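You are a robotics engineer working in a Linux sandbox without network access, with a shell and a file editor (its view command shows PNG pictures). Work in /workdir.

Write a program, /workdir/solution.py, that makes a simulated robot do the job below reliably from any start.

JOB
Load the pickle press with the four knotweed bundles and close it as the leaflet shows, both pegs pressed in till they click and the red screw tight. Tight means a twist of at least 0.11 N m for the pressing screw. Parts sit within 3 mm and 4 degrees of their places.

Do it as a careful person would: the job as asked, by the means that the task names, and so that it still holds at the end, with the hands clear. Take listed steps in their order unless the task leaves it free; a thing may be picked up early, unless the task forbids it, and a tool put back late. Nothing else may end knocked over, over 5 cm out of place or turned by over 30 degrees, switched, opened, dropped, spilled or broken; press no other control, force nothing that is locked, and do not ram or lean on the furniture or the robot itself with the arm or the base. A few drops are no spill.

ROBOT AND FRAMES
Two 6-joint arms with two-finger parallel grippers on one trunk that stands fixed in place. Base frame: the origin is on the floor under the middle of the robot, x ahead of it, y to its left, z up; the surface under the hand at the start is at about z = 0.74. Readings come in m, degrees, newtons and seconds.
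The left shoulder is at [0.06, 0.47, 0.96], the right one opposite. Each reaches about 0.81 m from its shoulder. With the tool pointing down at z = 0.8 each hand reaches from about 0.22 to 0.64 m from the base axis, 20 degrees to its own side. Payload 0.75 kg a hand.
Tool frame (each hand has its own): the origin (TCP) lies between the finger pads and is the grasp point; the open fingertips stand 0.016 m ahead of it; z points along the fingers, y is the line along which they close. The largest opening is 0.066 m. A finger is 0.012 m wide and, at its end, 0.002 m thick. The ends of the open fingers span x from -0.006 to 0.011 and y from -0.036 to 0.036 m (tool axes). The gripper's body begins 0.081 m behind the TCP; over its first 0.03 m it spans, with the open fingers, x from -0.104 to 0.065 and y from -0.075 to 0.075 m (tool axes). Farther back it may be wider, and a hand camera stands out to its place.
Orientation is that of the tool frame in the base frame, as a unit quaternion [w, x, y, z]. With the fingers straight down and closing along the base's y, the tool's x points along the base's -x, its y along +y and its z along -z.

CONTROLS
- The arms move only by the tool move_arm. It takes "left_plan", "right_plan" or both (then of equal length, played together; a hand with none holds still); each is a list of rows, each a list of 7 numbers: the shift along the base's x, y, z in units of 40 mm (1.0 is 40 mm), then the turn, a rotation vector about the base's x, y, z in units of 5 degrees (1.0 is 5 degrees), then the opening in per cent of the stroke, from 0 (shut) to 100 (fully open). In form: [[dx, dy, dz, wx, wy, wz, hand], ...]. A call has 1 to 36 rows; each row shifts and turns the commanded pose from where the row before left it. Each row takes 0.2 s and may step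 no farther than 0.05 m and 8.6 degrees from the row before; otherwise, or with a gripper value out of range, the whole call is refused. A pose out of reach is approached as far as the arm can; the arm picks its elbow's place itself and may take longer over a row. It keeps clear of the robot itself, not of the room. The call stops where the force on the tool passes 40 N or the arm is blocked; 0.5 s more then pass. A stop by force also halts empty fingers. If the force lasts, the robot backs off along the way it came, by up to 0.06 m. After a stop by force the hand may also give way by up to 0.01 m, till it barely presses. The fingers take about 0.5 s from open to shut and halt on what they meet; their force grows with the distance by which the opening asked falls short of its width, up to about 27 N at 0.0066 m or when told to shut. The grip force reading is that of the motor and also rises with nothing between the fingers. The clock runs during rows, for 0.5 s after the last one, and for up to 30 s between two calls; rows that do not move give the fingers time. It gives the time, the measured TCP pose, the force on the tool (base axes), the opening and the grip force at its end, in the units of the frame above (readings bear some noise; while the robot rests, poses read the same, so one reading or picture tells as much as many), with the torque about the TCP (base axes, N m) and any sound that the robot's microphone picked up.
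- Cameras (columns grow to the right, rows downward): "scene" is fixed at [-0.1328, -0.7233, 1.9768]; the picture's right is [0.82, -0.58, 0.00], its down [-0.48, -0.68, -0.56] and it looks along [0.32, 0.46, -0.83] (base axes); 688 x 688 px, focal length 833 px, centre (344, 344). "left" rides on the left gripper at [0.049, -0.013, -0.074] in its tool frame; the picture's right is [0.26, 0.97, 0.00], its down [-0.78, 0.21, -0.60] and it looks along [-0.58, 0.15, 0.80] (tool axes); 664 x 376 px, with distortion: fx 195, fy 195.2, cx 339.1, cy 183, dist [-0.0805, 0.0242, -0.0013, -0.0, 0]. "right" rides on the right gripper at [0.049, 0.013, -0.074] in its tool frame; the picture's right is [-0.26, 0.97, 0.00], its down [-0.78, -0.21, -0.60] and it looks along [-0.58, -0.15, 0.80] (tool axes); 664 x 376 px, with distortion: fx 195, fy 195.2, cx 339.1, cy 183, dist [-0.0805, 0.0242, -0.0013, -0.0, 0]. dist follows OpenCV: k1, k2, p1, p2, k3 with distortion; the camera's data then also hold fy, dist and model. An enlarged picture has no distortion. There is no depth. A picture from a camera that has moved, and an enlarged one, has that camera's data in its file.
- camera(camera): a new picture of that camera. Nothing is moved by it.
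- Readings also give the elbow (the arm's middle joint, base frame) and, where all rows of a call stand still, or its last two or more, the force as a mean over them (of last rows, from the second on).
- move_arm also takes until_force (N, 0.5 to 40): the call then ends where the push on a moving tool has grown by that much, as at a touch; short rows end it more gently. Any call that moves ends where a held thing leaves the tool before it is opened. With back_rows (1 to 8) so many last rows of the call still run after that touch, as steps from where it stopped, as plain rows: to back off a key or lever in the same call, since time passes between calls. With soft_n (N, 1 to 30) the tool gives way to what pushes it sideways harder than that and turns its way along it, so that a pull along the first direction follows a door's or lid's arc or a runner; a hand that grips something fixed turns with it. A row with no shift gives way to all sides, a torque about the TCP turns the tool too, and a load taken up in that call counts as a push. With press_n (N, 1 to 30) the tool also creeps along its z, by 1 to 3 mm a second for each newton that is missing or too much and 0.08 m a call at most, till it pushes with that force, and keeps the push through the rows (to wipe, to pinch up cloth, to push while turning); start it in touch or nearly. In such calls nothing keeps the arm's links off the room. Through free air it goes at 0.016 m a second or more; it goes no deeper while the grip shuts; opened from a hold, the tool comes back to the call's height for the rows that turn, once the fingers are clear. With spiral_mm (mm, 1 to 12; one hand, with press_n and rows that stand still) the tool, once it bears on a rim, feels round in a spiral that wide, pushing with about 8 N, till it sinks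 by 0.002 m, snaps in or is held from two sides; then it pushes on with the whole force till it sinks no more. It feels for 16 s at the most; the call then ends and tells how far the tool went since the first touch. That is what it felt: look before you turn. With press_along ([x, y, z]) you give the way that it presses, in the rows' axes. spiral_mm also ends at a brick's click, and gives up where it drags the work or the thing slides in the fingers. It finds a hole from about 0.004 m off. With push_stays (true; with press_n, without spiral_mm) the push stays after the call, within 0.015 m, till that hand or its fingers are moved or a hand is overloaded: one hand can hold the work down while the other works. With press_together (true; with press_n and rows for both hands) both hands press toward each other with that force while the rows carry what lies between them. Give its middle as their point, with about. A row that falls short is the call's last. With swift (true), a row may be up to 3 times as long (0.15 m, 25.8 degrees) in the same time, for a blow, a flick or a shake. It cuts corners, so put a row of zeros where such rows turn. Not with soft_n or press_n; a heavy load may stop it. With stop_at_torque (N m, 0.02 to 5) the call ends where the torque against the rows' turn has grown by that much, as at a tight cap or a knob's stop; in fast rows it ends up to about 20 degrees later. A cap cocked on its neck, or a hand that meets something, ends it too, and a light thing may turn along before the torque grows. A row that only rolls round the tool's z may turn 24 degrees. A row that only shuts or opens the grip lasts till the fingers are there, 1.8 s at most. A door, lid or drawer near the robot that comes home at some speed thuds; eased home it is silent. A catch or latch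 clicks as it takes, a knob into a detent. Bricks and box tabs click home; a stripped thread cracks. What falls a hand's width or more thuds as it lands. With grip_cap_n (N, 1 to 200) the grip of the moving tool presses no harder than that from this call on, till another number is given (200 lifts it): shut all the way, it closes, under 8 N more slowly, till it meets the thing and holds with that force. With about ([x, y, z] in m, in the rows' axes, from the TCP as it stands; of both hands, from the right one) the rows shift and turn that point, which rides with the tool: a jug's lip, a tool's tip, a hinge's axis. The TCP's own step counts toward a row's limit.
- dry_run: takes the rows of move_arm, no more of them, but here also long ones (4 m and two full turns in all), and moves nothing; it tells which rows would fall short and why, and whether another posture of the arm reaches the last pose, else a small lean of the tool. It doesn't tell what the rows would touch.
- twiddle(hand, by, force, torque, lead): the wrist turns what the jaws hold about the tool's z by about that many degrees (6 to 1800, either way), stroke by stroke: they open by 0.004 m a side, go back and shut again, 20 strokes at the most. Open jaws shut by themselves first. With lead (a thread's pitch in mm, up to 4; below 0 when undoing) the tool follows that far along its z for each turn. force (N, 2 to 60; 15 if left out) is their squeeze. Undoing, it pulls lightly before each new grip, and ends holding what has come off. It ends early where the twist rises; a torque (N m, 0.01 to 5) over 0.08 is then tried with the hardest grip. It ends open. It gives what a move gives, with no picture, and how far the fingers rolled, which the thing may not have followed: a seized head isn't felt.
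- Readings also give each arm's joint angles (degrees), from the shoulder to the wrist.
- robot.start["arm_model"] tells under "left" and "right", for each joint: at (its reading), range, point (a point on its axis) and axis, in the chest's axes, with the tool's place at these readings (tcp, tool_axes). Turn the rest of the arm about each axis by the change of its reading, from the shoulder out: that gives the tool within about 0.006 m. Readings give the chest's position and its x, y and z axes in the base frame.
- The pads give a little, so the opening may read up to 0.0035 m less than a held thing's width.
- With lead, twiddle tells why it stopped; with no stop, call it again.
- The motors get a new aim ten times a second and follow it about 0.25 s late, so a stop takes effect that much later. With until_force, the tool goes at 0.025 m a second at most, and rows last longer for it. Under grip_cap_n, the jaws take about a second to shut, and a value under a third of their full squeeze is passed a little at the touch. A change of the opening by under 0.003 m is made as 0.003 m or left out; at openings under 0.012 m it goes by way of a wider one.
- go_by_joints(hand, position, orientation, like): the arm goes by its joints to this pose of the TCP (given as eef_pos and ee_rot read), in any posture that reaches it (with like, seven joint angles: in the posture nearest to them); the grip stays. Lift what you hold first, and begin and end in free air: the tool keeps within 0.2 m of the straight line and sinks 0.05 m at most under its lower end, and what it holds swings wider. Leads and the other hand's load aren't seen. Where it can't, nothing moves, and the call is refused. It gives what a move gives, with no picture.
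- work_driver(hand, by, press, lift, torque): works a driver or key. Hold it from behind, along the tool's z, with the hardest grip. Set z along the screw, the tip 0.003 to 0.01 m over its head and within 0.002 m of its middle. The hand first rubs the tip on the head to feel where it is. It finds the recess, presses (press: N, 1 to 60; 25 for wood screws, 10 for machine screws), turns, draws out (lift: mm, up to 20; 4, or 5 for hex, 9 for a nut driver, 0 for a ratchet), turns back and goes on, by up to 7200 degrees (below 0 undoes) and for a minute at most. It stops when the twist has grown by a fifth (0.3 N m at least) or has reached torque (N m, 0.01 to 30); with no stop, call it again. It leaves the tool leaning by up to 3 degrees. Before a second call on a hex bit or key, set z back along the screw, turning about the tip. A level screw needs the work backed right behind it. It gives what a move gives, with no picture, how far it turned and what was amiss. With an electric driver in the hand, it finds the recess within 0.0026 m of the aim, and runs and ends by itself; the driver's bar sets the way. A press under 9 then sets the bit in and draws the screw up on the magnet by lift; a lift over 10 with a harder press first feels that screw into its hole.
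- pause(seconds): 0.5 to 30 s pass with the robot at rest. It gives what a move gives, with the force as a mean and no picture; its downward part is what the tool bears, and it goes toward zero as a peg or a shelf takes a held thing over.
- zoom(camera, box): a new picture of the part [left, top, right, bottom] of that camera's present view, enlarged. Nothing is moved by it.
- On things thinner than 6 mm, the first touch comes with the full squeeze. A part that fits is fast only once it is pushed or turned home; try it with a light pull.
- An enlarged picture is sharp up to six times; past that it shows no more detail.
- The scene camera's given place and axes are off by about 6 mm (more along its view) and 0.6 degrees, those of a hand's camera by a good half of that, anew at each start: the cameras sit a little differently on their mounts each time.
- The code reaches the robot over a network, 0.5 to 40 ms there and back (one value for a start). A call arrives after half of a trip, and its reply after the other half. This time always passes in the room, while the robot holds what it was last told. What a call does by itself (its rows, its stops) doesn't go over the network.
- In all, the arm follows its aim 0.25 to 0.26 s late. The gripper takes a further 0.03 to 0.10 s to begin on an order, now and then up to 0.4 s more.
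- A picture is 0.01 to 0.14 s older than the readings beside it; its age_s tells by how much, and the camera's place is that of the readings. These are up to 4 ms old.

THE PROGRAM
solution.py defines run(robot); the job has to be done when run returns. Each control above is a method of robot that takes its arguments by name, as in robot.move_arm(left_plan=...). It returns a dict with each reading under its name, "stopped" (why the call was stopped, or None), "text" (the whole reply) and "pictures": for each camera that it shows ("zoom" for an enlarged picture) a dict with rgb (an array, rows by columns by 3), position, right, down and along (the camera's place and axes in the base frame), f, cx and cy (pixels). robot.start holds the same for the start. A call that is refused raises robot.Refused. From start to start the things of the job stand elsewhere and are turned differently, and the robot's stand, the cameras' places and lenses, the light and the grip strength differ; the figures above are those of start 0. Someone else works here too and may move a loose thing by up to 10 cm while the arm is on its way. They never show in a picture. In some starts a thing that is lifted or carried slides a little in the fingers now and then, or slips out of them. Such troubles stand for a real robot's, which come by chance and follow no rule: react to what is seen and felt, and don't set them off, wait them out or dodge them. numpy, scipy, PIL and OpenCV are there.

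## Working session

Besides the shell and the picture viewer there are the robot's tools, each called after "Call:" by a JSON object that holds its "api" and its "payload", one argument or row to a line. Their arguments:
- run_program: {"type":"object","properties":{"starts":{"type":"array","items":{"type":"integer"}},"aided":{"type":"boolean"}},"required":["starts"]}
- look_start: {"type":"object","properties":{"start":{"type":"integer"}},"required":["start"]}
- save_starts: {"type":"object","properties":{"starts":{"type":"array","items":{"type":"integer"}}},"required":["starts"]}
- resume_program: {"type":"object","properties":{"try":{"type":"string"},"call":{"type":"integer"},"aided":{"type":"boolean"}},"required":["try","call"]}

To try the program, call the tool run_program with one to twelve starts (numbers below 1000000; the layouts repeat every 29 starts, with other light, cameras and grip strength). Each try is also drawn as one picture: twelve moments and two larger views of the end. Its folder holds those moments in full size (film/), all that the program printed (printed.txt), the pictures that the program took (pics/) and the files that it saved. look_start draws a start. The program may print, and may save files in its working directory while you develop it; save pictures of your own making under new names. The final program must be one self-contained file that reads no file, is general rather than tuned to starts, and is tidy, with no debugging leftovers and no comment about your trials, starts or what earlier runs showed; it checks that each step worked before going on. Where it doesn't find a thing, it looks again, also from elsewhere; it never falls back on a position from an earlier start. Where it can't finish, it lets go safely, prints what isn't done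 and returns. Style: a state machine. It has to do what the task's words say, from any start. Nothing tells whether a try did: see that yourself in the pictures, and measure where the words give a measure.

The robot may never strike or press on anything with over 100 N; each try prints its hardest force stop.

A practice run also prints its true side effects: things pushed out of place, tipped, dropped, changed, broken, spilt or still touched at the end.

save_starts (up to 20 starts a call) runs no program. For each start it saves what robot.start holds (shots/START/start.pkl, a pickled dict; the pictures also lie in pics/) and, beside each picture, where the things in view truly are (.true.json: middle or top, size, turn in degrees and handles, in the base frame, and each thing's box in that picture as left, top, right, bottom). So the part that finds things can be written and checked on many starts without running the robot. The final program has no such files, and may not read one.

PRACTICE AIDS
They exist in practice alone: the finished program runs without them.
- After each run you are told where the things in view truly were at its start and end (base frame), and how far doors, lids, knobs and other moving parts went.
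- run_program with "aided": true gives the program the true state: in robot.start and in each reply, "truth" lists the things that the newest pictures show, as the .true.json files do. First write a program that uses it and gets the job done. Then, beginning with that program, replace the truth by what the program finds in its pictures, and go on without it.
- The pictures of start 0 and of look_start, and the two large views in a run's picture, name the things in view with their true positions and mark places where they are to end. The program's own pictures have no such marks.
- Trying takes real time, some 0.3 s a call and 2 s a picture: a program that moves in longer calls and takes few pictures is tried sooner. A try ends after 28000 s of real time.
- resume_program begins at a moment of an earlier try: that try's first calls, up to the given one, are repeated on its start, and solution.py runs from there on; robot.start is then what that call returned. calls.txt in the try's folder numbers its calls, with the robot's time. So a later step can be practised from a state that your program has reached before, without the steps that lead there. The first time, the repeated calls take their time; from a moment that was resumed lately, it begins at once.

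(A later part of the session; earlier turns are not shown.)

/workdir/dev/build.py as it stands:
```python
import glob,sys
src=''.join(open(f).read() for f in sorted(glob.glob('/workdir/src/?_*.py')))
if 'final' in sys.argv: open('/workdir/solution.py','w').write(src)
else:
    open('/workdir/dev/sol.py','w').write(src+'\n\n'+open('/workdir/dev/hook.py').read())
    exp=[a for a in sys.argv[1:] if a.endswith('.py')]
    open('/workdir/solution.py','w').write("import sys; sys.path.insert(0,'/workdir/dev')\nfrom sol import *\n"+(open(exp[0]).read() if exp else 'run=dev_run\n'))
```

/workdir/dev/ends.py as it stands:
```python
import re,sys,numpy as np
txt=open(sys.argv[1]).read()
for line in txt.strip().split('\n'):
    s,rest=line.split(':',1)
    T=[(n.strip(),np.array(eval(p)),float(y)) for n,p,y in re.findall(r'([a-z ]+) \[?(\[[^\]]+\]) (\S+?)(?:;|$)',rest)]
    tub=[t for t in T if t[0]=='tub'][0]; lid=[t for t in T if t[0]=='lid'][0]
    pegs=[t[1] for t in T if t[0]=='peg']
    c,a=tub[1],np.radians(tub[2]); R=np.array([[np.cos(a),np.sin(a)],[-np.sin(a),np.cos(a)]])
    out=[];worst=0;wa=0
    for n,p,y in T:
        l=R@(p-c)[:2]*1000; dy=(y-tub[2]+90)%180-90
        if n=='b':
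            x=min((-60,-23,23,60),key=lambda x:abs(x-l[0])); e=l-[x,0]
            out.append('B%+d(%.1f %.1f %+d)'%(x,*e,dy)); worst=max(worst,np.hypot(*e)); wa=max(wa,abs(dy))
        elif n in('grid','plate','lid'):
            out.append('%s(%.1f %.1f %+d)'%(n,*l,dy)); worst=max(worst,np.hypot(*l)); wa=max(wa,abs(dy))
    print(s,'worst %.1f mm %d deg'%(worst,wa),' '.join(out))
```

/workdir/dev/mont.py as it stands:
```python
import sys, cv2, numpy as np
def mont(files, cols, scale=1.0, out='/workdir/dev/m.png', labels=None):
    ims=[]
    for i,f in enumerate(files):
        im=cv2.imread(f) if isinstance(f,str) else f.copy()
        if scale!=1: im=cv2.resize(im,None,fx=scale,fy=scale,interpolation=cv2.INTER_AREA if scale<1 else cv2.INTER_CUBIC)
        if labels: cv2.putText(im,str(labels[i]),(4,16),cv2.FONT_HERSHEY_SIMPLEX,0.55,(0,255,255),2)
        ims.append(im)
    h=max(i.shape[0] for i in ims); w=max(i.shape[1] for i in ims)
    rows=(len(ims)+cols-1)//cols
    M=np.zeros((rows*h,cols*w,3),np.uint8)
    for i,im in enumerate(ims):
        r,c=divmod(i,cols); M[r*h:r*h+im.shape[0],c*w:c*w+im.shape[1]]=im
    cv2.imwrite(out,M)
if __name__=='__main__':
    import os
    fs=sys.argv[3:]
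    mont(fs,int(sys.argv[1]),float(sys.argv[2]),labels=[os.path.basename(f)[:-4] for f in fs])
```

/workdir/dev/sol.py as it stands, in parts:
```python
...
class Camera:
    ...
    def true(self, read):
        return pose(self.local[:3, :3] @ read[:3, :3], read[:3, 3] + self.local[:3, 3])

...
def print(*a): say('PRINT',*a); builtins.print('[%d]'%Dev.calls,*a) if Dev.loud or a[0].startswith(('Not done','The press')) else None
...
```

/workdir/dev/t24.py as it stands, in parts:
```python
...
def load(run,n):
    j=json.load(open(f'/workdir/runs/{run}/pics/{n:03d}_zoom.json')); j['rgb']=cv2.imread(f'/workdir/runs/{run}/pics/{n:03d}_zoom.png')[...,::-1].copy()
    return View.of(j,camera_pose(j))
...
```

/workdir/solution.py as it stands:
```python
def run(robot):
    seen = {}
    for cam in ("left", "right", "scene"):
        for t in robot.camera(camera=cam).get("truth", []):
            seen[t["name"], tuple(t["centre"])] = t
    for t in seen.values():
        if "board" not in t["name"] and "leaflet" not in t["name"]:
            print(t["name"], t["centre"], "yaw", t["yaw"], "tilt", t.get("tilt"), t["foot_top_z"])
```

```bash
cd /workdir; python3 - <<'EOF'
import json,glob,collections
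for s in range(29):
    f=glob.glob(f'shots/{s}/pics/*scene*.true.json')[0]
    d=json.load(open(f)); d=d if isinstance(d,list) else d.get('things',d)
    for t in d:
        if t['name']=='knotweed bundle' and t['tilt']>20: print(s,t)
EOF
ls runs/065_start88/v | grep -i bundle | tr '\n' ' '; grep -E "TOOK bundle|REVIEW" runs/065_start88/dev.txt | cut -c1-170
```

```text
1 {'name': 'knotweed bundle', 'centre': [0.547, 0.179, 0.754], 'size': [0.03, 0.088, 0.027], 'yaw': -165.0, 'tilt': 123, 'foot_top_z': [0.734, 0.774], 'box': [255, 259, 286, 279]}
2 {'name': 'knotweed bundle', 'centre': [0.265, 0.496, 0.754], 'size': [0.03, 0.088, 0.027], 'yaw': -4.0, 'tilt': 123, 'foot_top_z': [0.734, 0.774], 'box': [162, 249, 188, 281]}
17 {'name': 'knotweed bundle', 'centre': [0.648, 0.352, 0.754], 'size': [0.03, 0.088, 0.027], 'yaw': -162.0, 'tilt': 57, 'foot_top_z': [0.734, 0.774], 'box': [71, 416, 105, 478]}
26 {'name': 'knotweed bundle', 'centre': [0.552, 0.509, 0.754], 'size': [0.03, 0.088, 0.027], 'yaw': 37.0, 'tilt': 57, 'foot_top_z': [0.734, 0.774], 'box': [106, 523, 129, 591]}
0020_scene_bundle_board.jpg 0021_scene_bundle_board.jpg 0029_scene_bundle.jpg 0030_scene_bundle.jpg 0031_scene_bundle.jpg 0032_scene_bundle.jpg 0201_left_bundle.jpg 0204_left_bundle.jpg 0210_left_bundle.jpg 0213_left_bundle.jpg 0221_left_bundle.jpg 0224_right_bundle.jpg 0230_left_bundle.jpg 0233_right_bundle.jpg 0239_left_bundle.jpg 0242_right_bundle.jpg 0247_left_bundle.jpg 0250_right_bundle.jpg 0258_left_bundle.jpg 0261_right_bundle.jpg 0265_left_bundle.jpg 0268_left_bundle.jpg 0271_left_bundle_BAD.jpg 0272_left_bundle_BAD.jpg 0274_left_bundle.jpg 0286_scene_bundle.jpg 0287_scene_bundle.jpg 0288_scene_bundle.jpg 0289_scene_bundle.jpg 0290_scene_bundle.jpg 0291_scene_bundle.jpg 0294_left_bundle.jpg 0297_left_bundle.jpg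 0302_left_bundle.jpg 0305_left_bundle.jpg 0313_left_bundle.jpg 0317_right_bundle.jpg 0323_left_bundle.jpg 0326_right_bundle.jpg 0332_left_bundle.jpg 0335_right_bundle.jpg 0339_left_bundle.jpg 0342_right_bundle.jpg 0349_left_bundle.jpg 0351_right_bundle.jpg 0356_left_bundle.jpg 0359_left_bundle.jpg 0365_left_bundle.jpg 0368_left_bundle.jpg 0376_left_bundle.jpg 0379_right_bundle.jpg 0384_left_bundle.jpg 0386_right_bundle.jpg 0391_left_bundle.jpg 0393_right_bundle.jpg 0398_left_bundle.jpg 0400_right_bundle.jpg 0405_left_bundle.jpg 0407_right_bundle.jpg 0413_left_bundle.jpg 0415_right_bundle.jpg 0421_left_bundle.jpg 0424_left_bundle.jpg 0428_left_bundle.jpg 0431_left_bundle.jpg 0440_left_bundle.jpg 0442_right_bundle.jpg 0447_left_bundle.jpg 0449_right_bundle.jpg 0453_left_bundle.jpg 0455_right_bundle.jpg 0461_left_bundle.jpg 0463_right_bundle.jpg 0468_left_bundle.jpg 0470_left_bundle.jpg 0472_left_bundle.jpg 0474_left_bundle.jpg [196 253] REVIEW True grid [-0.5 -1.   4.1] yaw 0.3 tilt 0.1 TRUE [-1. -1.  4.] yaw 0 tilt 0
[213 288] TOOK bundle left yaw lean roll -90 0 23 cost 3.2
[261 330] REVIEW False bundle [61.7  0.9 21.8] yaw -0.1 tilt 0.1 TRUE [62.   0.9 22. ] yaw 0 tilt 0
[268 342] REVIEW True bundle [60.5  0.9 21.7] yaw -1.0 tilt 0.2 TRUE [62.   0.9 22. ] yaw 0 tilt 0
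[305 397] TOOK bundle left yaw lean roll -90 0 23 cost 3.5
[351 439] REVIEW True bundle [-59.6   1.   21.6] yaw -0.4 tilt 0.2 TRUE [-60.   1.  22.] yaw -1 tilt 0
[368 470] TOOK bundle left yaw lean roll -90 0 0 cost 1.4
[415 521] REVIEW True bundle [23.5  0.1 21.7] yaw 0.6 tilt 0.1 TRUE [23.  -0.4 22. ] yaw 0 tilt 0
[431 553] TOOK bundle left yaw lean roll 90 8 0 cost 3.1
[463 596] REVIEW True bundle [-22.   -0.4  21.7] yaw 0.4 tilt 0.0 TRUE [-22.   -0.6  22. ] yaw 0 tilt 123
[468 611] REVIEW True bundle [-22.3  -0.3  21.7] yaw 0.4 tilt 0.1 TRUE [-22.   -0.6  22. ] yaw 0 tilt 123
[470 611] REVIEW True bundle [-59.8   0.6  21.7] yaw -0.4 tilt 0.1 TRUE [-60.   1.  22.] yaw -1 tilt 0
[472 611] REVIEW True bundle [61.6  1.1 21.8] yaw -0.4 tilt 0.0 TRUE [62.   0.9 22. ] yaw 0 tilt 0
[474 611] REVIEW True bundle [23.3 -0.3 21.7] yaw 0.6 tilt 0.3 TRUE [23.  -0.4 22. ] yaw 0 tilt 0
[535 694] REVIEW True plate [ 0.9 -0.8 35.3] yaw 0.1 tilt 0.2 TRUE [ 1.  -1.  35.5] yaw 0 tilt 0
```

```bash
cd /workdir; r=runs/065_start88; ls $r/pics | grep -E "^(424|428|376|368|356|359|468|470)_" ; python3 dev/mont.py 2 1 $r/pics/424_zoom.png $r/pics/428_zoom.png $r/pics/359_zoom.png $r/pics/365_zoom.png $r/pics/468_zoom.png $r/pics/474_zoom.png
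```

```text
356_zoom.json
356_zoom.png
424_zoom.json
424_zoom.png
470_zoom.json
470_zoom.png[ WARN:0@0.019] global loadsave.cpp:275 findDecoder imread_('runs/065_start88/pics/428_zoom.png'): can't open/read file: check file path/integrity
[ WARN:0@0.019] global loadsave.cpp:275 findDecoder imread_('runs/065_start88/pics/359_zoom.png'): can't open/read file: check file path/integrity
[ WARN:0@0.019] global loadsave.cpp:275 findDecoder imread_('runs/065_start88/pics/365_zoom.png'): can't open/read file: check file path/integrity
[ WARN:0@0.019] global loadsave.cpp:275 findDecoder imread_('runs/065_start88/pics/468_zoom.png'): can't open/read file: check file path/integrity
[ WARN:0@0.019] global loadsave.cpp:275 findDecoder imread_('runs/065_start88/pics/474_zoom.png'): can't open/read file: check file path/integrity
Traceback (most recent call last):
  File "/workdir/dev/mont.py", line 18, in <module>
    mont(fs,int(sys.argv[1]),float(sys.argv[2]),labels=[os.path.basename(f)[:-4] for f in fs])
    ~~~~^^^^^^^^^^^^^^^^^^^^^^^^^^^^^^^^^^^^^^^^^^^^^^^^^^^^^^^^^^^^^^^^^^^^^^^^^^^^^^^^^^^^^^
  File "/workdir/dev/mont.py", line 9, in mont
    h=max(i.shape[0] for i in ims); w=max(i.shape[1] for i in ims)
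  File "/workdir/dev/mont.py", line 9, in <genexpr>
    h=max(i.shape[0] for i in ims); w=max(i.shape[1] for i in ims)
          ^^^^^^^
AttributeError: 'NoneType' object has no attribute 'shape'
```

```bash
cd /workdir; r=runs/065_start88; ls $r/pics | grep png | sort -n | awk -F_ '$1>350 && $1<480' | tr '\n' ' '; python3 dev/mont.py 2 1 $r/pics/42[0-9]_zoom.png $r/pics/35[0-9]_zoom.png 2>&1 | tail -1
```

```text
351_zoom.png 352_zoom.png 353_zoom.png 354_zoom.png 355_zoom.png 356_zoom.png 360_zoom.png 361_zoom.png 362_zoom.png 363_zoom.png 364_zoom.png 366_zoom.png 370_zoom.png 371_zoom.png 372_zoom.png 373_zoom.png 374_zoom.png 375_zoom.png 377_zoom.png 378_zoom.png 379_zoom.png 380_zoom.png 381_zoom.png 382_zoom.png 386_zoom.png 387_zoom.png 388_zoom.png 389_zoom.png 394_zoom.png 395_zoom.png 398_zoom.png 404_zoom.png 407_zoom.png 410_zoom.png 412_zoom.png 416_zoom.png 417_zoom.png 418_zoom.png 419_zoom.png 420_zoom.png 424_zoom.png 425_zoom.png 426_zoom.png 427_zoom.png 431_zoom.png 432_zoom.png 433_zoom.png 434_zoom.png 439_zoom.png 440_zoom.png 441_zoom.png 442_zoom.png 446_zoom.png 447_zoom.png 448_zoom.png 449_zoom.png 453_zoom.png 454_zoom.png 455_zoom.png 456_zoom.png 462_zoom.png 463_zoom.png 466_zoom.png 470_zoom.png 473_zoom.png 476_zoom.png 479_zoom.png 
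```

```bash
cd /workdir; r=runs/065_start88; python3 - <<'EOF'
import cv2,glob,numpy as np,os
r='/workdir/runs/065_start88'
P={f:cv2.resize(cv2.imread(f),(83,47),interpolation=cv2.INTER_AREA).astype(float) for f in glob.glob(r+'/pics/*zoom.png')}
out=[]
for n in ('0424_left_bundle','0428_left_bundle','0359_left_bundle','0365_left_bundle','0468_left_bundle','0474_left_bundle'):
    v=cv2.resize(cv2.imread(f'{r}/v/{n}.jpg'),(83,47),interpolation=cv2.INTER_AREA).astype(float)
    out.append(min(P,key=lambda f:abs(P[f]-v).mean()))
print(out); os.system('python3 /workdir/dev/mont.py 2 1 '+' '.join(out))
EOF
```

```text
['/workdir/runs/065_start88/pics/466_zoom.png', '/workdir/runs/065_start88/pics/470_zoom.png', '/workdir/runs/065_start88/pics/398_zoom.png', '/workdir/runs/065_start88/pics/404_zoom.png', '/workdir/runs/065_start88/pics/512_zoom.png', '/workdir/runs/065_start88/pics/518_zoom.png']
```

View /workdir/dev/m.png

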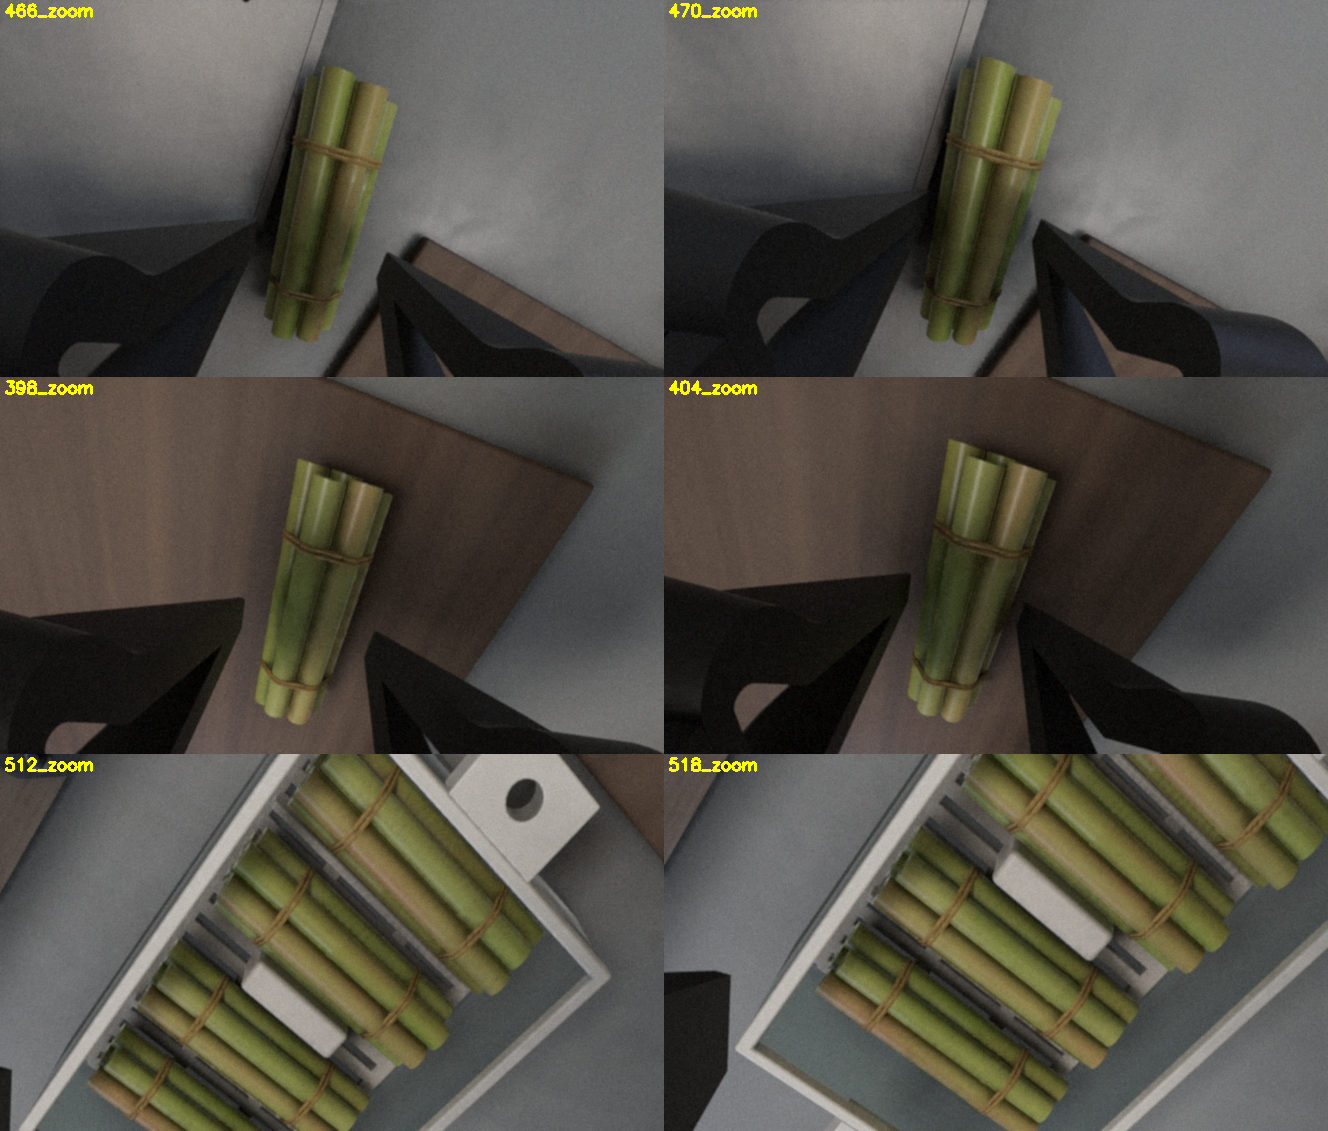

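```bash
cd /workdir; cat > dev/endcheck.py <<'EOF'
import numpy as np
def run(robot):
    seen = {}
    def look():
        for cam in ("left", "right", "scene"):
            for t in robot.camera(camera=cam).get("truth", []):
                seen[t["name"], tuple(t["centre"])] = t
    look()
    tub = [t for t in seen.values() if "tub" in t["name"]][0]
    for side, s in (("left", 1), ("right", -1)):
        if sum("bundle" == t["name"][-6:] for t in seen.values()) < 4:
            for step in range(2):
                robot.move_arm(**{side + "_plan": [[0.5, 0, 0.2, 0, 0, 0, 100]] * 3})
                look()
    a = np.radians(tub["yaw"]); R = np.array([[np.cos(a), np.sin(a)], [-np.sin(a), np.cos(a)]])
    out = []
    for t in seen.values():
        if "board" not in t["name"] and "leaflet" not in t["name"]:
            p = R @ np.subtract(t["centre"], tub["centre"])[:2] * 1000
            out.append("%s(%.1f %.1f z%s y%d t%s)" % (t["name"].split()[-1], *p, t["centre"][2], (t["yaw"] - tub["yaw"] + 90) % 180 - 90, t["tilt"]))
    print(" ".join(sorted(out)))
EOF
cp dev/endcheck.py solution.py
```

```text
(no output)
```

Call:
{"api": "resume_program", "payload": {
  "try": "069_start114",
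  "call": 1033,
  "aided": true
}}

```text
start 114: the program ran to its end; ended at 1399 s after 3 calls; force stops 0; side effects: none; picture: runs/072_start114/film.png
truly, at the start (base frame, m): pickle press tub middle [0.419, 0.112, 0.773], turned -95.0 degrees; drain grid middle [0.484, 0.292, 0.761], turned 178.0 degrees; knotweed bundle middle [0.322, 0.514, 0.76], turned -168.0 degrees; knotweed bundle middle [0.383, 0.443, 0.762], turned -2.0 degrees; knotweed bundle middle [0.437, 0.439, 0.762], turned 1.0 degrees; knotweed bundle middle [0.64, 0.524, 0.754], turned 68.0 degrees; pressing plate middle [0.372, -0.08, 0.758], turned 2.0 degrees; pickle press lid middle [0.376, -0.2, 0.761], turned 2.0 degrees; locking peg middle [0.492, -0.421, 0.75], turned -23.0 degrees; locking peg middle [0.668, -0.151, 0.75], turned -125.0 degrees; pressing screw middle [0.326, -0.424, 0.753], turned 119.0 degrees; pickle press board middle [0.375, -0.184, 0.754], turned -88.0 degrees; knotweed bundle board middle [0.41, 0.378, 0.744], turned -90.0 degrees; pickle press leaflet middle [0.681, 0.153, 0.873], turned -90.0 degrees
truly, at the end (base frame, m): pickle press tub middle [0.338, 0.071, 0.773], turned 175.0 degrees; drain grid middle [0.337, 0.07, 0.757], turned 175.0 degrees; knotweed bundle middle [0.397, 0.066, 0.762], turned -4.0 degrees; knotweed bundle middle [0.279, 0.076, 0.762], turned -5.0 degrees; knotweed bundle middle [0.36, 0.07, 0.762], turned 176.0 degrees; knotweed bundle middle [0.313, 0.073, 0.762], turned -4.0 degrees; pressing plate middle [0.337, 0.071, 0.786], turned -5.0 degrees; pickle press lid middle [0.338, 0.07, 0.813], turned -5.0 degrees; locking peg middle [0.433, 0.062, 0.812], turned 179.0 degrees; locking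 peg middle [0.242, 0.079, 0.811], turned -44.0 degrees; pressing screw middle [0.338, 0.07, 0.821], turned -169.0 degrees; pickle press board middle [0.375, -0.184, 0.754], turned -88.0 degrees; knotweed bundle board middle [0.41, 0.378, 0.744], turned -90.0 degrees
bundle(-22.0 -0.9 z0.762 y1 t0) bundle(-59.2 -0.2 z0.762 y1 t0) bundle(25.1 0.2 z0.762 y1 t0) bundle(59.2 0.2 z0.762 y0 t57) grid(0.9 1.1 z0.757 y0 t0) lid(-0.1 1.0 z0.813 y0 t0) peg(-95.4 0.7 z0.812 y4 t3) peg(96.3 0.4 z0.811 y-39 t1) plate(1.0 0.1 z0.786 y0 t0) screw(-0.1 1.0 z0.821 y16 t0) tub(0.0 0.0 z0.773 y0 t0)
```

Call:
{"api": "resume_program", "payload": {
  "try": "069_start118",
  "call": 929,
  "aided": true
}}

```text
start 118: the program ran to its end; ended at 1310 s after 3 calls; force stops 0; side effects: none; picture: runs/073_start118/film.png
truly, at the start (base frame, m): pickle press tub middle [0.407, 0.12, 0.773], turned -167.0 degrees; drain grid middle [0.4, 0.317, 0.761], turned -3.0 degrees; knotweed bundle middle [0.265, 0.496, 0.754], turned -4.0 degrees; knotweed bundle middle [0.38, 0.446, 0.762], turned -5.0 degrees; knotweed bundle middle [0.434, 0.439, 0.762], turned -2.0 degrees; knotweed bundle middle [0.499, 0.471, 0.762], turned -31.0 degrees; pressing plate middle [0.368, -0.062, 0.758], turned 6.0 degrees; pickle press lid middle [0.381, -0.181, 0.761], turned 6.0 degrees; locking peg middle [0.325, -0.315, 0.758], turned 15.0 degrees; locking peg middle [0.483, -0.433, 0.75], turned -67.0 degrees; pressing screw middle [0.337, -0.394, 0.753], turned 48.0 degrees; pickle press board middle [0.379, -0.165, 0.754], turned -84.0 degrees; knotweed bundle board middle [0.404, 0.379, 0.744], turned -93.0 degrees; pickle press leaflet middle [0.682, 0.163, 0.873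], turned -92.0 degrees
truly, at the end (base frame, m): pickle press tub middle [0.402, 0.113, 0.773], turned -166.0 degrees; drain grid middle [0.4, 0.112, 0.757], turned -166.0 degrees; knotweed bundle middle [0.343, 0.099, 0.762], turned 14.0 degrees; pressing plate middle [0.402, 0.114, 0.786], turned 14.0 degrees; pickle press lid middle [0.402, 0.113, 0.813], turned 13.0 degrees; locking peg middle [0.309, 0.089, 0.811], turned -69.0 degrees; locking peg middle [0.495, 0.136, 0.811], turned 105.0 degrees; pressing screw middle [0.402, 0.113, 0.821], turned 179.0 degrees; pickle press board middle [0.379, -0.165, 0.754], turned -84.0 degrees; knotweed bundle board middle [0.404, 0.379, 0.744], turned -93.0 degrees
bundle(-22.8 -0.5 z0.762 y-1 t0) bundle(-59.9 -0.5 z0.762 y0 t123) bundle(22.6 -0.5 z0.762 y0 t0) bundle(60.6 -0.7 z0.762 y0 t57) grid(2.2 0.5 z0.757 y0 t0) lid(0.0 0.0 z0.813 y-1 t0) peg(-95.8 0.2 z0.811 y-89 t0) peg(96.0 0.8 z0.811 y-83 t1) plate(-0.2 -1.0 z0.786 y0 t0) screw(0.0 0.0 z0.821 y-15 t0) tub(0.0 0.0 z0.773 y0 t0)
```

Call:
{"api": "resume_program", "payload": {
  "try": "069_start121",
  "call": 994,
  "aided": true
}}

```text
start 121: the program ran to its end; ended at 1431 s after 3 calls; force stops 0; side effects: none; picture: runs/074_start121/film.png
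truly, at the start (base frame, m): pickle press tub middle [0.488, 0.009, 0.773], turned -4.0 degrees; drain grid middle [0.446, 0.193, 0.76], turned 101.0 degrees; knotweed bundle middle [0.396, 0.39, 0.762], turned 5.0 degrees; knotweed bundle middle [0.45, 0.397, 0.762], turned 1.0 degrees; knotweed bundle middle [0.504, 0.396, 0.762], turned 4.0 degrees; knotweed bundle middle [0.598, 0.422, 0.76], turned -70.0 degrees; pressing plate middle [0.425, -0.126, 0.758], turned 177.0 degrees; pickle press lid middle [0.46, -0.25, 0.761], turned -3.0 degrees; locking peg middle [0.565, -0.44, 0.75], turned -51.0 degrees; locking peg middle [0.308, -0.437, 0.75], turned 96.0 degrees; pressing screw middle [0.632, -0.376, 0.753], turned 113.0 degrees; pickle press board middle [0.461, -0.234, 0.754], turned -93.0 degrees; knotweed bundle board middle [0.48, 0.334, 0.744], turned -87.0 degrees
truly, at the end (base frame, m): pickle press tub middle [0.366, 0.079, 0.773], turned -92.0 degrees; drain grid middle [0.366, 0.079, 0.757], turned 88.0 degrees; knotweed bundle middle [0.364, 0.018, 0.762], turned 87.0 degrees; knotweed bundle middle [0.365, 0.056, 0.762], turned -92.0 degrees; pressing plate middle [0.367, 0.079, 0.786], turned 88.0 degrees; pickle press lid middle [0.367, 0.078, 0.813], turned -93.0 degrees; locking peg middle [0.37, 0.175, 0.811], turned -139.0 degrees; locking peg middle [0.362, -0.017, 0.811], turned -178.0 degrees; pressing screw middle [0.367, 0.078, 0.821], turned 124.0 degrees; pickle press board middle [0.461, -0.234, 0.754], turned -93.0 degrees
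bundle(-24.0 0.2 z0.762 y-2 t0) bundle(-62.1 0.8 z0.762 y0 t0) bundle(23.0 -0.2 z0.762 y0 t0) bundle(61.0 0.1 z0.762 y-1 t0) grid(0.0 0.0 z0.757 y0 t0) lid(1.0 1.0 z0.813 y-1 t0) peg(-96.1 0.6 z0.811 y-47 t2) peg(96.1 -0.6 z0.811 y-86 t1) plate(-0.0 1.0 z0.786 y0 t0) screw(1.0 1.0 z0.821 y36 t0) tub(0.0 0.0 z0.773 y0 t0)
```

```bash
cd /workdir; python3 dev/build.py final; cmp solution.py dev/final_v2.py && cmp solution.py runs/069_start113/solution.py && echo "restored: same as run 069"
for d in runs/06[35]_start*; do echo -n "${d##*/} "; grep -E "STANDS \w+ peg" $d/dev.txt | sed -E 's/.*yaw [-0-9.]+ tilt ([0-9.]+) TRUE.*tilt ([0-9]+)/est \1 true \2;/' | tr '\n' ' '; grep FINAL $d/dev.txt | grep -oE 'p\([^)]*\)' | sed -E 's/p\(.* t/end /; s/\)//' | tr '\n' ' '; echo; done
```

```text
restored: same as run 069
063_start62 est 1.2 true 1; est 0.6 true 1; end 1 end 0 
063_start64 est 0.9 true 0; est 0.8 true 0; end 0 end 0 
063_start68 est 1.8 true 1; est 1.9 true 2; end 1 end 1 
063_start69 est 2.1 true 2; est 0.7 true 0; end 1 end 0 
063_start70 est 1.0 true 1; est 0.5 true 1; end 0 end 0 
063_start74 est 1.0 true 1; est 1.0 true 0; end 1 end 0 
063_start75 est 2.2 true 1; est 1.5 true 2; end 1 end 1 
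063_start78 est 0.6 true 1; est 0.4 true 0; end 1 end 0 
063_start79 est 2.1 true 2; est 0.4 true 0; end 1 end 0 
063_start80 est 3.4 true 3; est 3.1 true 2; end 1 end 2 
065_start100 est 0.3 true 1; est 0.1 true 0; end 1 end 0 
065_start106 est 0.6 true 0; est 0.3 true 0; end 0 end 0 
065_start110 est 3.4 true 4; est 0.3 true 1; end 2 end 1 
065_start111 est 1.0 true 1; est 1.1 true 2; end 1 end 1 
065_start112 est 3.8 true 4; est 0.5 true 0; end 0 end 2 
065_start87 est 1.1 true 1; est 12.9 true 13; end 1 end 1 
065_start88 est 1.9 true 2; est 0.6 true 0; end 0 end 1 
065_start89 est 0.7 true 1; est 0.4 true 1; end 1 end 0 
065_start92 est 2.4 true 3; est 1.1 true 1; end 1 end 0 
065_start95 est 2.1 true 2; est 1.0 true 1; end 1 end 1 
```

```bash
cd /workdir; sed -n 1,125p src/g_planner.py
```

```text
# ---------------------------------------------------------------- grasps and ways

DOWN = spin(Y, 180)


class Grasp:
    """A way to hold a shape: the tool's pose in the shape's frame, the width held and the opening to come with.

    The fingers pinch at spot (mm), back mm from their tips. They start out pointing down on the resting shape
    and closing along y; yaw turns them, roll tips them sideways and lean swings them about their closing line.
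    snap is the roll that is added as the shape turns its faces to the closing fingers, askew the yaw that is undone.
    freed is the opening with which to let go, if less than that to come with.
    cost tells how ill the grasp suits fitting the thing into the press.
    """

    def __init__(self, spot, back, width, opening, yaw=0, lean=0, roll=0, snap=0, freed=np.inf, askew=0, cost=0.0,
                 rest=np.eye(4)):
        def tool(turned_by, rolled_by):
            return (pose(rest[:3, :3].T) @ shift(*spot) @ spin(UP, turned_by) @ DOWN @ spin(X, rolled_by)
                    @ spin(Y, lean) @ shift(-2.6, 0, back - 16))

        self.tool = tool(yaw + askew, roll)
        self.snap = self.tool @ inverse(tool(yaw, roll + snap))
        self.width, self.opening, self.freed = width * MM, opening * MM, min(freed, opening) * MM
        self.askew, self.cost = abs(askew), cost

    def narrowed(self):
        """This grasp for tight places: less wide open and less deep."""
        other = copy(self)
        other.tool, other.opening = backed(self.tool, 1.5), min(self.opening, self.width + 4.5 * MM)
        other.freed = min(self.freed, other.opening)
        return other


def flat_grasps(spot, back, width, opening, yaws):
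    return [Grasp(spot, back, width, opening, yaw, lean) for yaw in yaws for lean in range(-45, 46, 9)]


def knob_grasps(height, width):
    """On a round knob. With the fingers closing lengthwise the camera sees both ends of the tub."""
    return [Grasp((0, 0, height), 6, width, width + 18, yaw, lean, cost=1.5 * np.cos(np.radians(yaw)) ** 2)
            for yaw in range(0, 360, 30) for lean in range(-45, 46, 9)]


def bundle_grasps(back, play, surcharge=0):
    """Across the middle, tipped sideways onto the flats; or upright, in the middle or off it."""
    grasps = []
    for yaw in (90, -90):
        for lean in range(-48, 49, 8):
            cost = surcharge + (lean / 14) ** 2
            grasps += [Grasp((0, 0, 0), back, 27.3, 27.3 + play, yaw, lean, 23 * side, 6 * side, 31.5, cost=cost + 1)
                       for side in (-1, 1)]
            grasps += [Grasp((0, y, 0), max(back + 1, 3), 29, 29 + 1.5 * play, yaw, lean, freed=34,
                             cost=cost + abs(y) / 30) for y in (-30, 0, 30)]
    return grasps


def lying_grasps(spot, back, width, opening, yaw, leans=range(-48, 49, 8), rolls=(0,), askews=(0,), fitting=False):
    """On a lying peg or screw, both ways round. One for fitting leans over the head and has the camera on the stem."""
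    return [Grasp(spot, back, width, opening, yaw + flip, lean * way, roll, askew=askew, rest=PEG.rest,
                  cost=((lean - 38) / 20) ** 2 if fitting and way == 1 and lean >= 16 else np.inf)
            for flip, way in ((0, 1), (180, -1)) for lean in leans for roll in rolls for askew in askews]


def far_grasps(spots, back, width, opening, yaws, askews=(0,), rolls=(0,)):
    """For things that are out of the other grasps' reach: leaning far over, and maybe not square to the thing."""
    return [Grasp(spot, back, width, opening, yaw, lean, roll, askew=askew)
            for spot in spots for yaw in yaws for askew in askews for roll in rolls for lean in FAR_LEANS]


def fingertip_grasps(shape, leans, rest):
    """The shut fingertips on top of a shape."""
    top = (shape.points @ rest[2, :3]).max() / MM
    return [Grasp((0, 0, top), 0, 0, 0, yaw, lean, rest=rest) for yaw in range(0, 360, 30) for lean in leans]


FAR_LEANS, ASKEWS = range(-54, 55, 9), range(-45, 46, 15)
GRASPS = {
    TUB: [grasp for y in (-52, 52) for grasp in flat_grasps((0, y, 58), 12, 4, 26, (0, 180))],
    GRID: flat_grasps((0, 0, 19), 8, 12, 32, (90, -90)),
    PLATE: knob_grasps(14.5, 28),
    LID: knob_grasps(19.5, 38),
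    LIDDED_TUB: knob_grasps(80, 38),
    BUNDLE: bundle_grasps(4, 8),
    PEG: (lying_grasps((0, -1.5, 0), 4, 20, 33, -90, rolls=(-18, 0, 18), fitting=True)
          + lying_grasps((0, 7.9, 0), 4, 30.8, 43, 0)
          + lying_grasps((0, 16, 0), 3.5, 8.9, 19, -90, range(-48, 1, 8))),
    SCREW: (lying_grasps((0, -0.6, 0), 5, 56, 66, -90, fitting=True)
            + lying_grasps((0, 15.3, 0), 5, 48.6, 62, 0)
            + lying_grasps((0, 24, 0), 5, 14.4, 27, -90, range(-48, 17, 8))
            + lying_grasps((21.5, -0.6, 0), 5, 15.8, 29, 0, range(0, 49, 8))
            + lying_grasps((-21.5, -0.6, 0), 5, 15.8, 29, 180, range(0, 49, 8))),
}
BAY_GRASPS = bundle_grasps(0, 4.5) + bundle_grasps(0, 2.5, 3)
RESCUE_GRASPS = {
    TUB: [grasp for x in (-82, 82) for y in (-32, 32) for grasp in flat_grasps((x, y, 58), 12, 4, 26, (90, -90))],
    GRID: flat_grasps((0, 0, 19), 8, 40, 56, (0, 180)),
    PLATE: far_grasps([(0, 0, 14.5)], 6, 28, 46, range(0, 360, 30)),
    LID: far_grasps([(0, 0, 19.5)], 6, 38, 56, range(0, 360, 30)),
    BUNDLE: (far_grasps([(0, y, 0) for y in (-28, 0, 28)], 5, 29, 62, (90, -90), (-40, -20, 0, 20, 40))
             + far_grasps([(0, y, 0) for y in (-28, 0, 28)], 3, 27.3, 37, (90, -90), rolls=(-33, 33))),
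    PEG: (lying_grasps((0, 0, 0), 4, 20, 40, -90, FAR_LEANS, askews=ASKEWS)
          + lying_grasps((0, 7.9, 0), 4, 30.8, 48, 0, FAR_LEANS, askews=ASKEWS[1:-1])),
    SCREW: (lying_grasps((0, 26, 0), 5, 14.4, 34, -90, FAR_LEANS[:7], askews=ASKEWS)
            + lying_grasps((0, -0.6, 0), 5, 56, 66, -90, FAR_LEANS, askews=(-10, 0, 10))
            + lying_grasps((21.5, -0.6, 0), 5, 15.8, 36, 0, FAR_LEANS[6:], askews=ASKEWS[1:-1])
            + lying_grasps((-21.5, -0.6, 0), 5, 15.8, 36, 180, FAR_LEANS[6:], askews=ASKEWS[1:-1])),
}
HAND_POINTS = np.vstack([lattice(piece, 22 * MM) for piece in HAND_BODY])
BODY_MARGIN = 5 * MM


@lru_cache(maxsize=64)
def finger_points(opening):
    pieces = [piece.reshape(2, 2, 2, 3).swapaxes(0, 2) for piece in fingers(opening, (0, 24))]
    coarse = [piece.reshape(2, 2, 2, 3) for piece in fingers(opening, (24, 56))] + finger_roots(opening)
    return np.vstack([lattice(piece, 6 * MM) for piece in pieces] + [lattice(piece, 12 * MM) for piece in coarse])


def stalk_distance(at, points):
    """Distance from points to a bundle."""
    x, y, z = abs(apply(inverse(at), points)).T
    return np.max([np.maximum(0.866 * x + 0.5 * z, z) - 13.7 * MM, np.hypot(x, z) - 15 * MM, y - 45 * MM], axis=0)
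```

```bash
cd /workdir; grep -nE "CLICK|STANDS|SOUND|STOP|PRINT|^\S+ \S+ push|lowered" runs/065_start87/dev.txt | awk -F'[][ ]' '$2>640' | cut -c1-190 | head -50; echo; for d in runs/0{56,57,58,61,63,65}_start*; do grep -HE "CLICK False" $d/dev.txt; done | cut -c1-80
```

```text
940:[671 896] PRINT Trying to press both pegs in till they click: the fingers did not close on the peg as they should
973:[695 937] lowered -1.8
1038:[752 1015] lowered 8.7
1039:[753 1017] push [ 0. -0. -6.] F [0.1, 0.4, 6.6] off [ 0.2 -0.3 -3.1] z 838.1
1040:[754 1020] push [ 0. -0. -9.] F [-0.9, 0.4, 12.9] off [ 0.1 -0.4 -2. ] z 836.1
1042:[755 1022] SOUND heard: snap
1043:[755 1022] push [  1.  -0. -12.] F [0.1, -2.1, 10.0] off [ 0.4 -0.2 -3.7] z 832.4
1044:[756 1023] CLICK True
1051:[762 1026] STANDS True peg [96.8  0.2 78.2] yaw -60.7 tilt 1.1 TRUE [96.1  0.  79. ] yaw 63 tilt 1
1083:[787 1071] lowered -1.8
1151:[847 1149] lowered 11.1
1154:[849 1151] push [ 0. -0. -6.] F [-1.7, -3.3, 1.0] off [-0.8  2.9  0.1] z 845.1
1155:[850 1151] CLICK False
1172:[863 1155] STANDS True peg [-96.7  -4.3  87.3] yaw -58.3 tilt 12.9 TRUE [-97.1  -1.1  88. ] yaw -72 tilt 13
1185:[877 1182] lowered 1.5
1186:[878 1184] push [ 0. -0. -6.] F [0.3, 1.1, 7.5] off [ 0.2  0.9 -2.6] z 850.2
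1187:[879 1186] push [ 0. -0. -9.] F [0.2, 0.6, 15.6] off [ 1.1  0.3 -0.8] z 849.4
1188:[880 1189] SOUND heard: snap
1189:[880 1189] push [  0.  -0. -12.] F [1.2, -2.1, 13.0] off [ 2.2  4.8 -5.2] z 844.2
1190:[881 1190] CLICK True
1226:[909 1235] lowered -3.7
1242:[926 1266] PRINT Trying to put the screw into the lid: the fingers met something on the way to the screw
1297:[969 1322] lowered 11.4
1301:[972 1326] lowered 4.2
1308:[979 1330] STANDS True screw [  0.2  -0.  108.6] yaw -60.7 tilt 0.8 TRUE [ -1.1   0.9 108.5] yaw -60 tilt 0
1350:[1030 1457] STOP stopped in row 36 (left hand): the torque grew by the amount asked; the commanded pose is now the measured one
1358:[1037 1466] PRINT The press is loaded and closed, both pegs have clicked and the screw is tight.

runs/056_start0/dev.txt:[628 828] CLICK False
runs/057_start2/dev.txt:[733 998] CLICK False
runs/058_start1/dev.txt:[790 1091] CLICK False
runs/065_start100/dev.txt:[706 929] CLICK False
runs/065_start87/dev.txt:[850 1151] CLICK False
runs/065_start89/dev.txt:[1068 1423] CLICK False
```

```bash
cd /workdir; for x in "065_start100 700" "065_start89 1060" "065_start87 845" "058_start1 783" "057_start2 726"; do set -- $x; echo "== $1"; grep -E "CLICK|STANDS|SOUND|STOP|PRINT|^\S+ \S+ push|lowered" runs/$1/dev.txt | awk -F'[][ ]' -v a=$2 '$2>=a && $2<a+50' | cut -c1-200; done; grep -n "STOP" runs/065_start87/dev.txt | cut -c1-250
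```

```text
== 065_start100
[701 921] lowered 9.3
[702 924] push [ 0. -0. -6.] F [1.9, 1.6, 5.7] off [-0.1  1.  -3.1] z 838.4
[703 926] push [ 0. -0. -9.] F [0.2, 2.9, 8.5] off [-0.1  0.8 -1.2] z 837.2
[705 928] push [  0.  -0. -12.] F [-0.8, -5.0, 2.3] off [ 0.2  1.1 -1.3] z 835.9
[706 929] CLICK False
[718 934] STANDS True peg [96.6  0.1 82. ] yaw 30.0 tilt 0.3 TRUE [96.  -0.7 83. ] yaw -57 tilt 1
[732 966] lowered 0.2
[733 969] push [-0. -0. -6.] F [0.4, -0.3, 10.7] off [-0.4 -0.7 -0.1] z 844.8
[734 972] SOUND heard: snap
[734 972] push [-0. -0. -9.] F [1.1, -3.2, 10.7] off [-1.1  0.3 -3.7] z 841.1
[735 972] CLICK True
== 065_start89
[1063 1415] lowered 10.6
[1064 1417] push [ 0.  0. -6.] F [1.0, 2.2, 6.4] off [ 0.2 -0.1 -2.6] z 841.6
[1065 1420] push [ 0.  0. -9.] F [1.1, 3.2, 10.0] off [-0.  -0.6 -2.9] z 838.7
[1067 1422] push [  0.   0. -12.] F [-1.3, -0.8, 0.9] off [ 0.1 -0.5 -1. ] z 837.7
[1068 1423] CLICK False
[1079 1427] STANDS True peg [-96.2  -0.2  82. ] yaw -74.6 tilt 0.4 TRUE [-95.6   0.4  82. ] yaw 2 tilt 1
[1091 1453] lowered -0.8
[1092 1455] SOUND heard: snap
[1092 1455] push [ 0. -0. -6.] F [-1.5, 0.7, 9.4] off [ 0.1  0.6 -2. ] z 842.6
[1093 1456] CLICK True
== 065_start87
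[847 1149] lowered 11.1
[849 1151] push [ 0. -0. -6.] F [-1.7, -3.3, 1.0] off [-0.8  2.9  0.1] z 845.1
[850 1151] CLICK False
[863 1155] STANDS True peg [-96.7  -4.3  87.3] yaw -58.3 tilt 12.9 TRUE [-97.1  -1.1  88. ] yaw -72 tilt 13
[877 1182] lowered 1.5
[878 1184] push [ 0. -0. -6.] F [0.3, 1.1, 7.5] off [ 0.2  0.9 -2.6] z 850.2
[879 1186] push [ 0. -0. -9.] F [0.2, 0.6, 15.6] off [ 1.1  0.3 -0.8] z 849.4
[880 1189] SOUND heard: snap
[880 1189] push [  0.  -0. -12.] F [1.2, -2.1, 13.0] off [ 2.2  4.8 -5.2] z 844.2
[881 1190] CLICK True
== 058_start1
[785 1083] lowered 9.2
[786 1086] push [ 0. -0. -6.] F [0.  1.3 8.2] off [-0.8 -0.5 -1.5] z 840.3
[787 1088] push [ 0. -0. -9.] F [1.5 8.2 9.5] off [-0.7 -1.  -2.8] z 837.5
[789 1091] push [  1.  -0. -12.] F [ 0.2 -3.1 -1.5] off [-1.1 -0.9 -1.3] z 836.2
[790 1091] CLICK False
[802 1096] STANDS True peg [-95.9  -0.3  82. ] yaw 29.4 tilt 0.8 TRUE [-96.4  -0.6  83. ] yaw -50 tilt 1
[817 1129] lowered -0.1
[818 1132] push [ 0.  0. -6.] F [ 1.1 -1.7 11.4] off [-0.1 -0.7 -0.1] z 843.9
[819 1134] SOUND heard: snap
[819 1134] push [ 0.  0. -9.] F [ 0.3 -1.8  9.6] off [-2.   1.2 -3.2] z 840.7
[820 1135] CLICK True
== 057_start2
[730 996] lowered 6.9
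[732 998] push [ 0.  0. -6.] F [ 0.1 -1.1  0.7] off [-0.3 -0.7 -1.8] z 837.6
[733 998] CLICK False
[745 1002] STANDS True peg [-96.6  -0.1  84.1] yaw -45.6 tilt 1.0 TRUE [-96.1  -1.   85. ] yaw 52 tilt 1
[757 1028] lowered -0.6
[758 1030] push [ 0.  0. -6.] F [ 0.1 -2.3  8.3] off [-0.6 -0.1 -0.6] z 847.6
[759 1033] push [ 1.  0. -9.] F [-0.3 -2.8 13. ] off [-0.7 -0.2 -1.1] z 846.5
[760 1036] SOUND heard: snap
[760 1036] push [  1.   0. -12.] F [ 1.6 -5.3 12.2] off [-0.4  0.4 -4. ] z 842.5
[761 1036] CLICK True
1350:[1030 1457] STOP stopped in row 36 (left hand): the torque grew by the amount asked; the commanded pose is now the measured one
```

```bash
cd /workdir; grep -h REACH runs/06[35]_start*/dev.txt | cut -c1-220; sed -n 1151,1156p runs/065_start87/dev.txt | cut -c1-250; grep -B12 "CLICK False" runs/065_start100/dev.txt | grep -E "travel|line|KEY|REACH" | cut -c1-200; grep travel runs/065_start87/dev.txt | awk -F'[][ ]' '$2>790 && $2<850' | cut -c1-200
```

```text
[704 928] REACH right hand out of reach, approached as far as the arm can: row 6 (row 6: the arm would meet the robot's body; short by 0.018 m and 2.0 degrees)
[848 1150] REACH right hand out of reach, approached as far as the arm can: row 1 (row 1: the arm would meet the robot's body; short by 0.008 m and 1.0 degrees)
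[1066 1422] REACH right hand out of reach, approached as far as the arm can: row 6 (row 6: the arm would meet the robot's body; short by 0.009 m and 1.0 degrees)
[847 1149] lowered 11.1
[848 1150] REACH right hand out of reach, approached as far as the arm can: row 1 (row 1: the arm would meet the robot's body; short by 0.008 m and 1.0 degrees)
[848 1150] KEY right hand out of reach, approached as far as the arm can row 1 (row 1: the arm would meet the robot's body; short by 0.008 m and 1.0 degrees)
[849 1151] push [ 0. -0. -6.] F [-1.7, -3.3, 1.0] off [-0.8  2.9  0.1] z 845.1
[850 1151] CLICK False
[851 1151]  measure right peg span 17/8 match 0.96 mk 0.00 shown 0.51 surp 0.6 [ 0.6  0.1  0.  -0.6  2.   0. ] err [-3.8  6.8  2.7] yaw 13.1
[698 916] line right [283.1  84.1 844.4] lag [-0.4 -0.3  0.5] F [-0.3, -0.7, 0.9] w 18.5
[699 918] line right [283.6  84.7 840.4] lag [-0.9 -0.9  1.5] F [-1.8, 1.1, 1.3] w 18.5
[700 919] line right [282.5  84.9 838.9] lag [ 0.2 -1.1  0. ] F [-2.0, -1.4, 2.1] w 18.5
[701 921] line right [282.6  85.2 838.4] lag [ 0.1 -1.4 -2.5] F [-1.8, -3.6, 4.9] w 18.5
[704 928] REACH right hand out of reach, approached as far as the arm can: row 6 (row 6: the arm would meet the robot's body; short by 0.018 m and 2.0 degrees)
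[704 928] KEY right hand out of reach, approached as far as the arm can row 6 (row 6: the arm would meet the robot's body; short by 0.018 m and 2.0 degrees)
[792 1085] travel right [ 0.43 -0.4   0.82] q [ -7.  54. 103.  43.  57.  50.] bias [ 3.3 -4.8  0.2  4.5  1.1 -5.5]
[795 1087] travel right [ 0.43 -0.39  0.8 ] q [ -5.  52. 106.  46.  52.  47.] bias [11.1 -0.3  6.2  5.6  0.6 -5.9]
[807 1105] travel left [0.31 0.14 0.94] q [-41.  73. 103. -37.  48.  85.] bias [-3.9  7.6  1.9  0.1  2.5  1.6]
[810 1114] travel right [0.23 0.1  0.9 ] q [ 88.  41.  70. -61.  50.  90.] bias [14.5  0.3  6.5  5.1  2.2 -4.8]
[812 1116] travel right [0.25 0.06 0.88] q [ 84.  45.  82. -74.  42. 105.] bias [ 12.8 -11.4  -0.1   3.5   3.4  -6.4]
```

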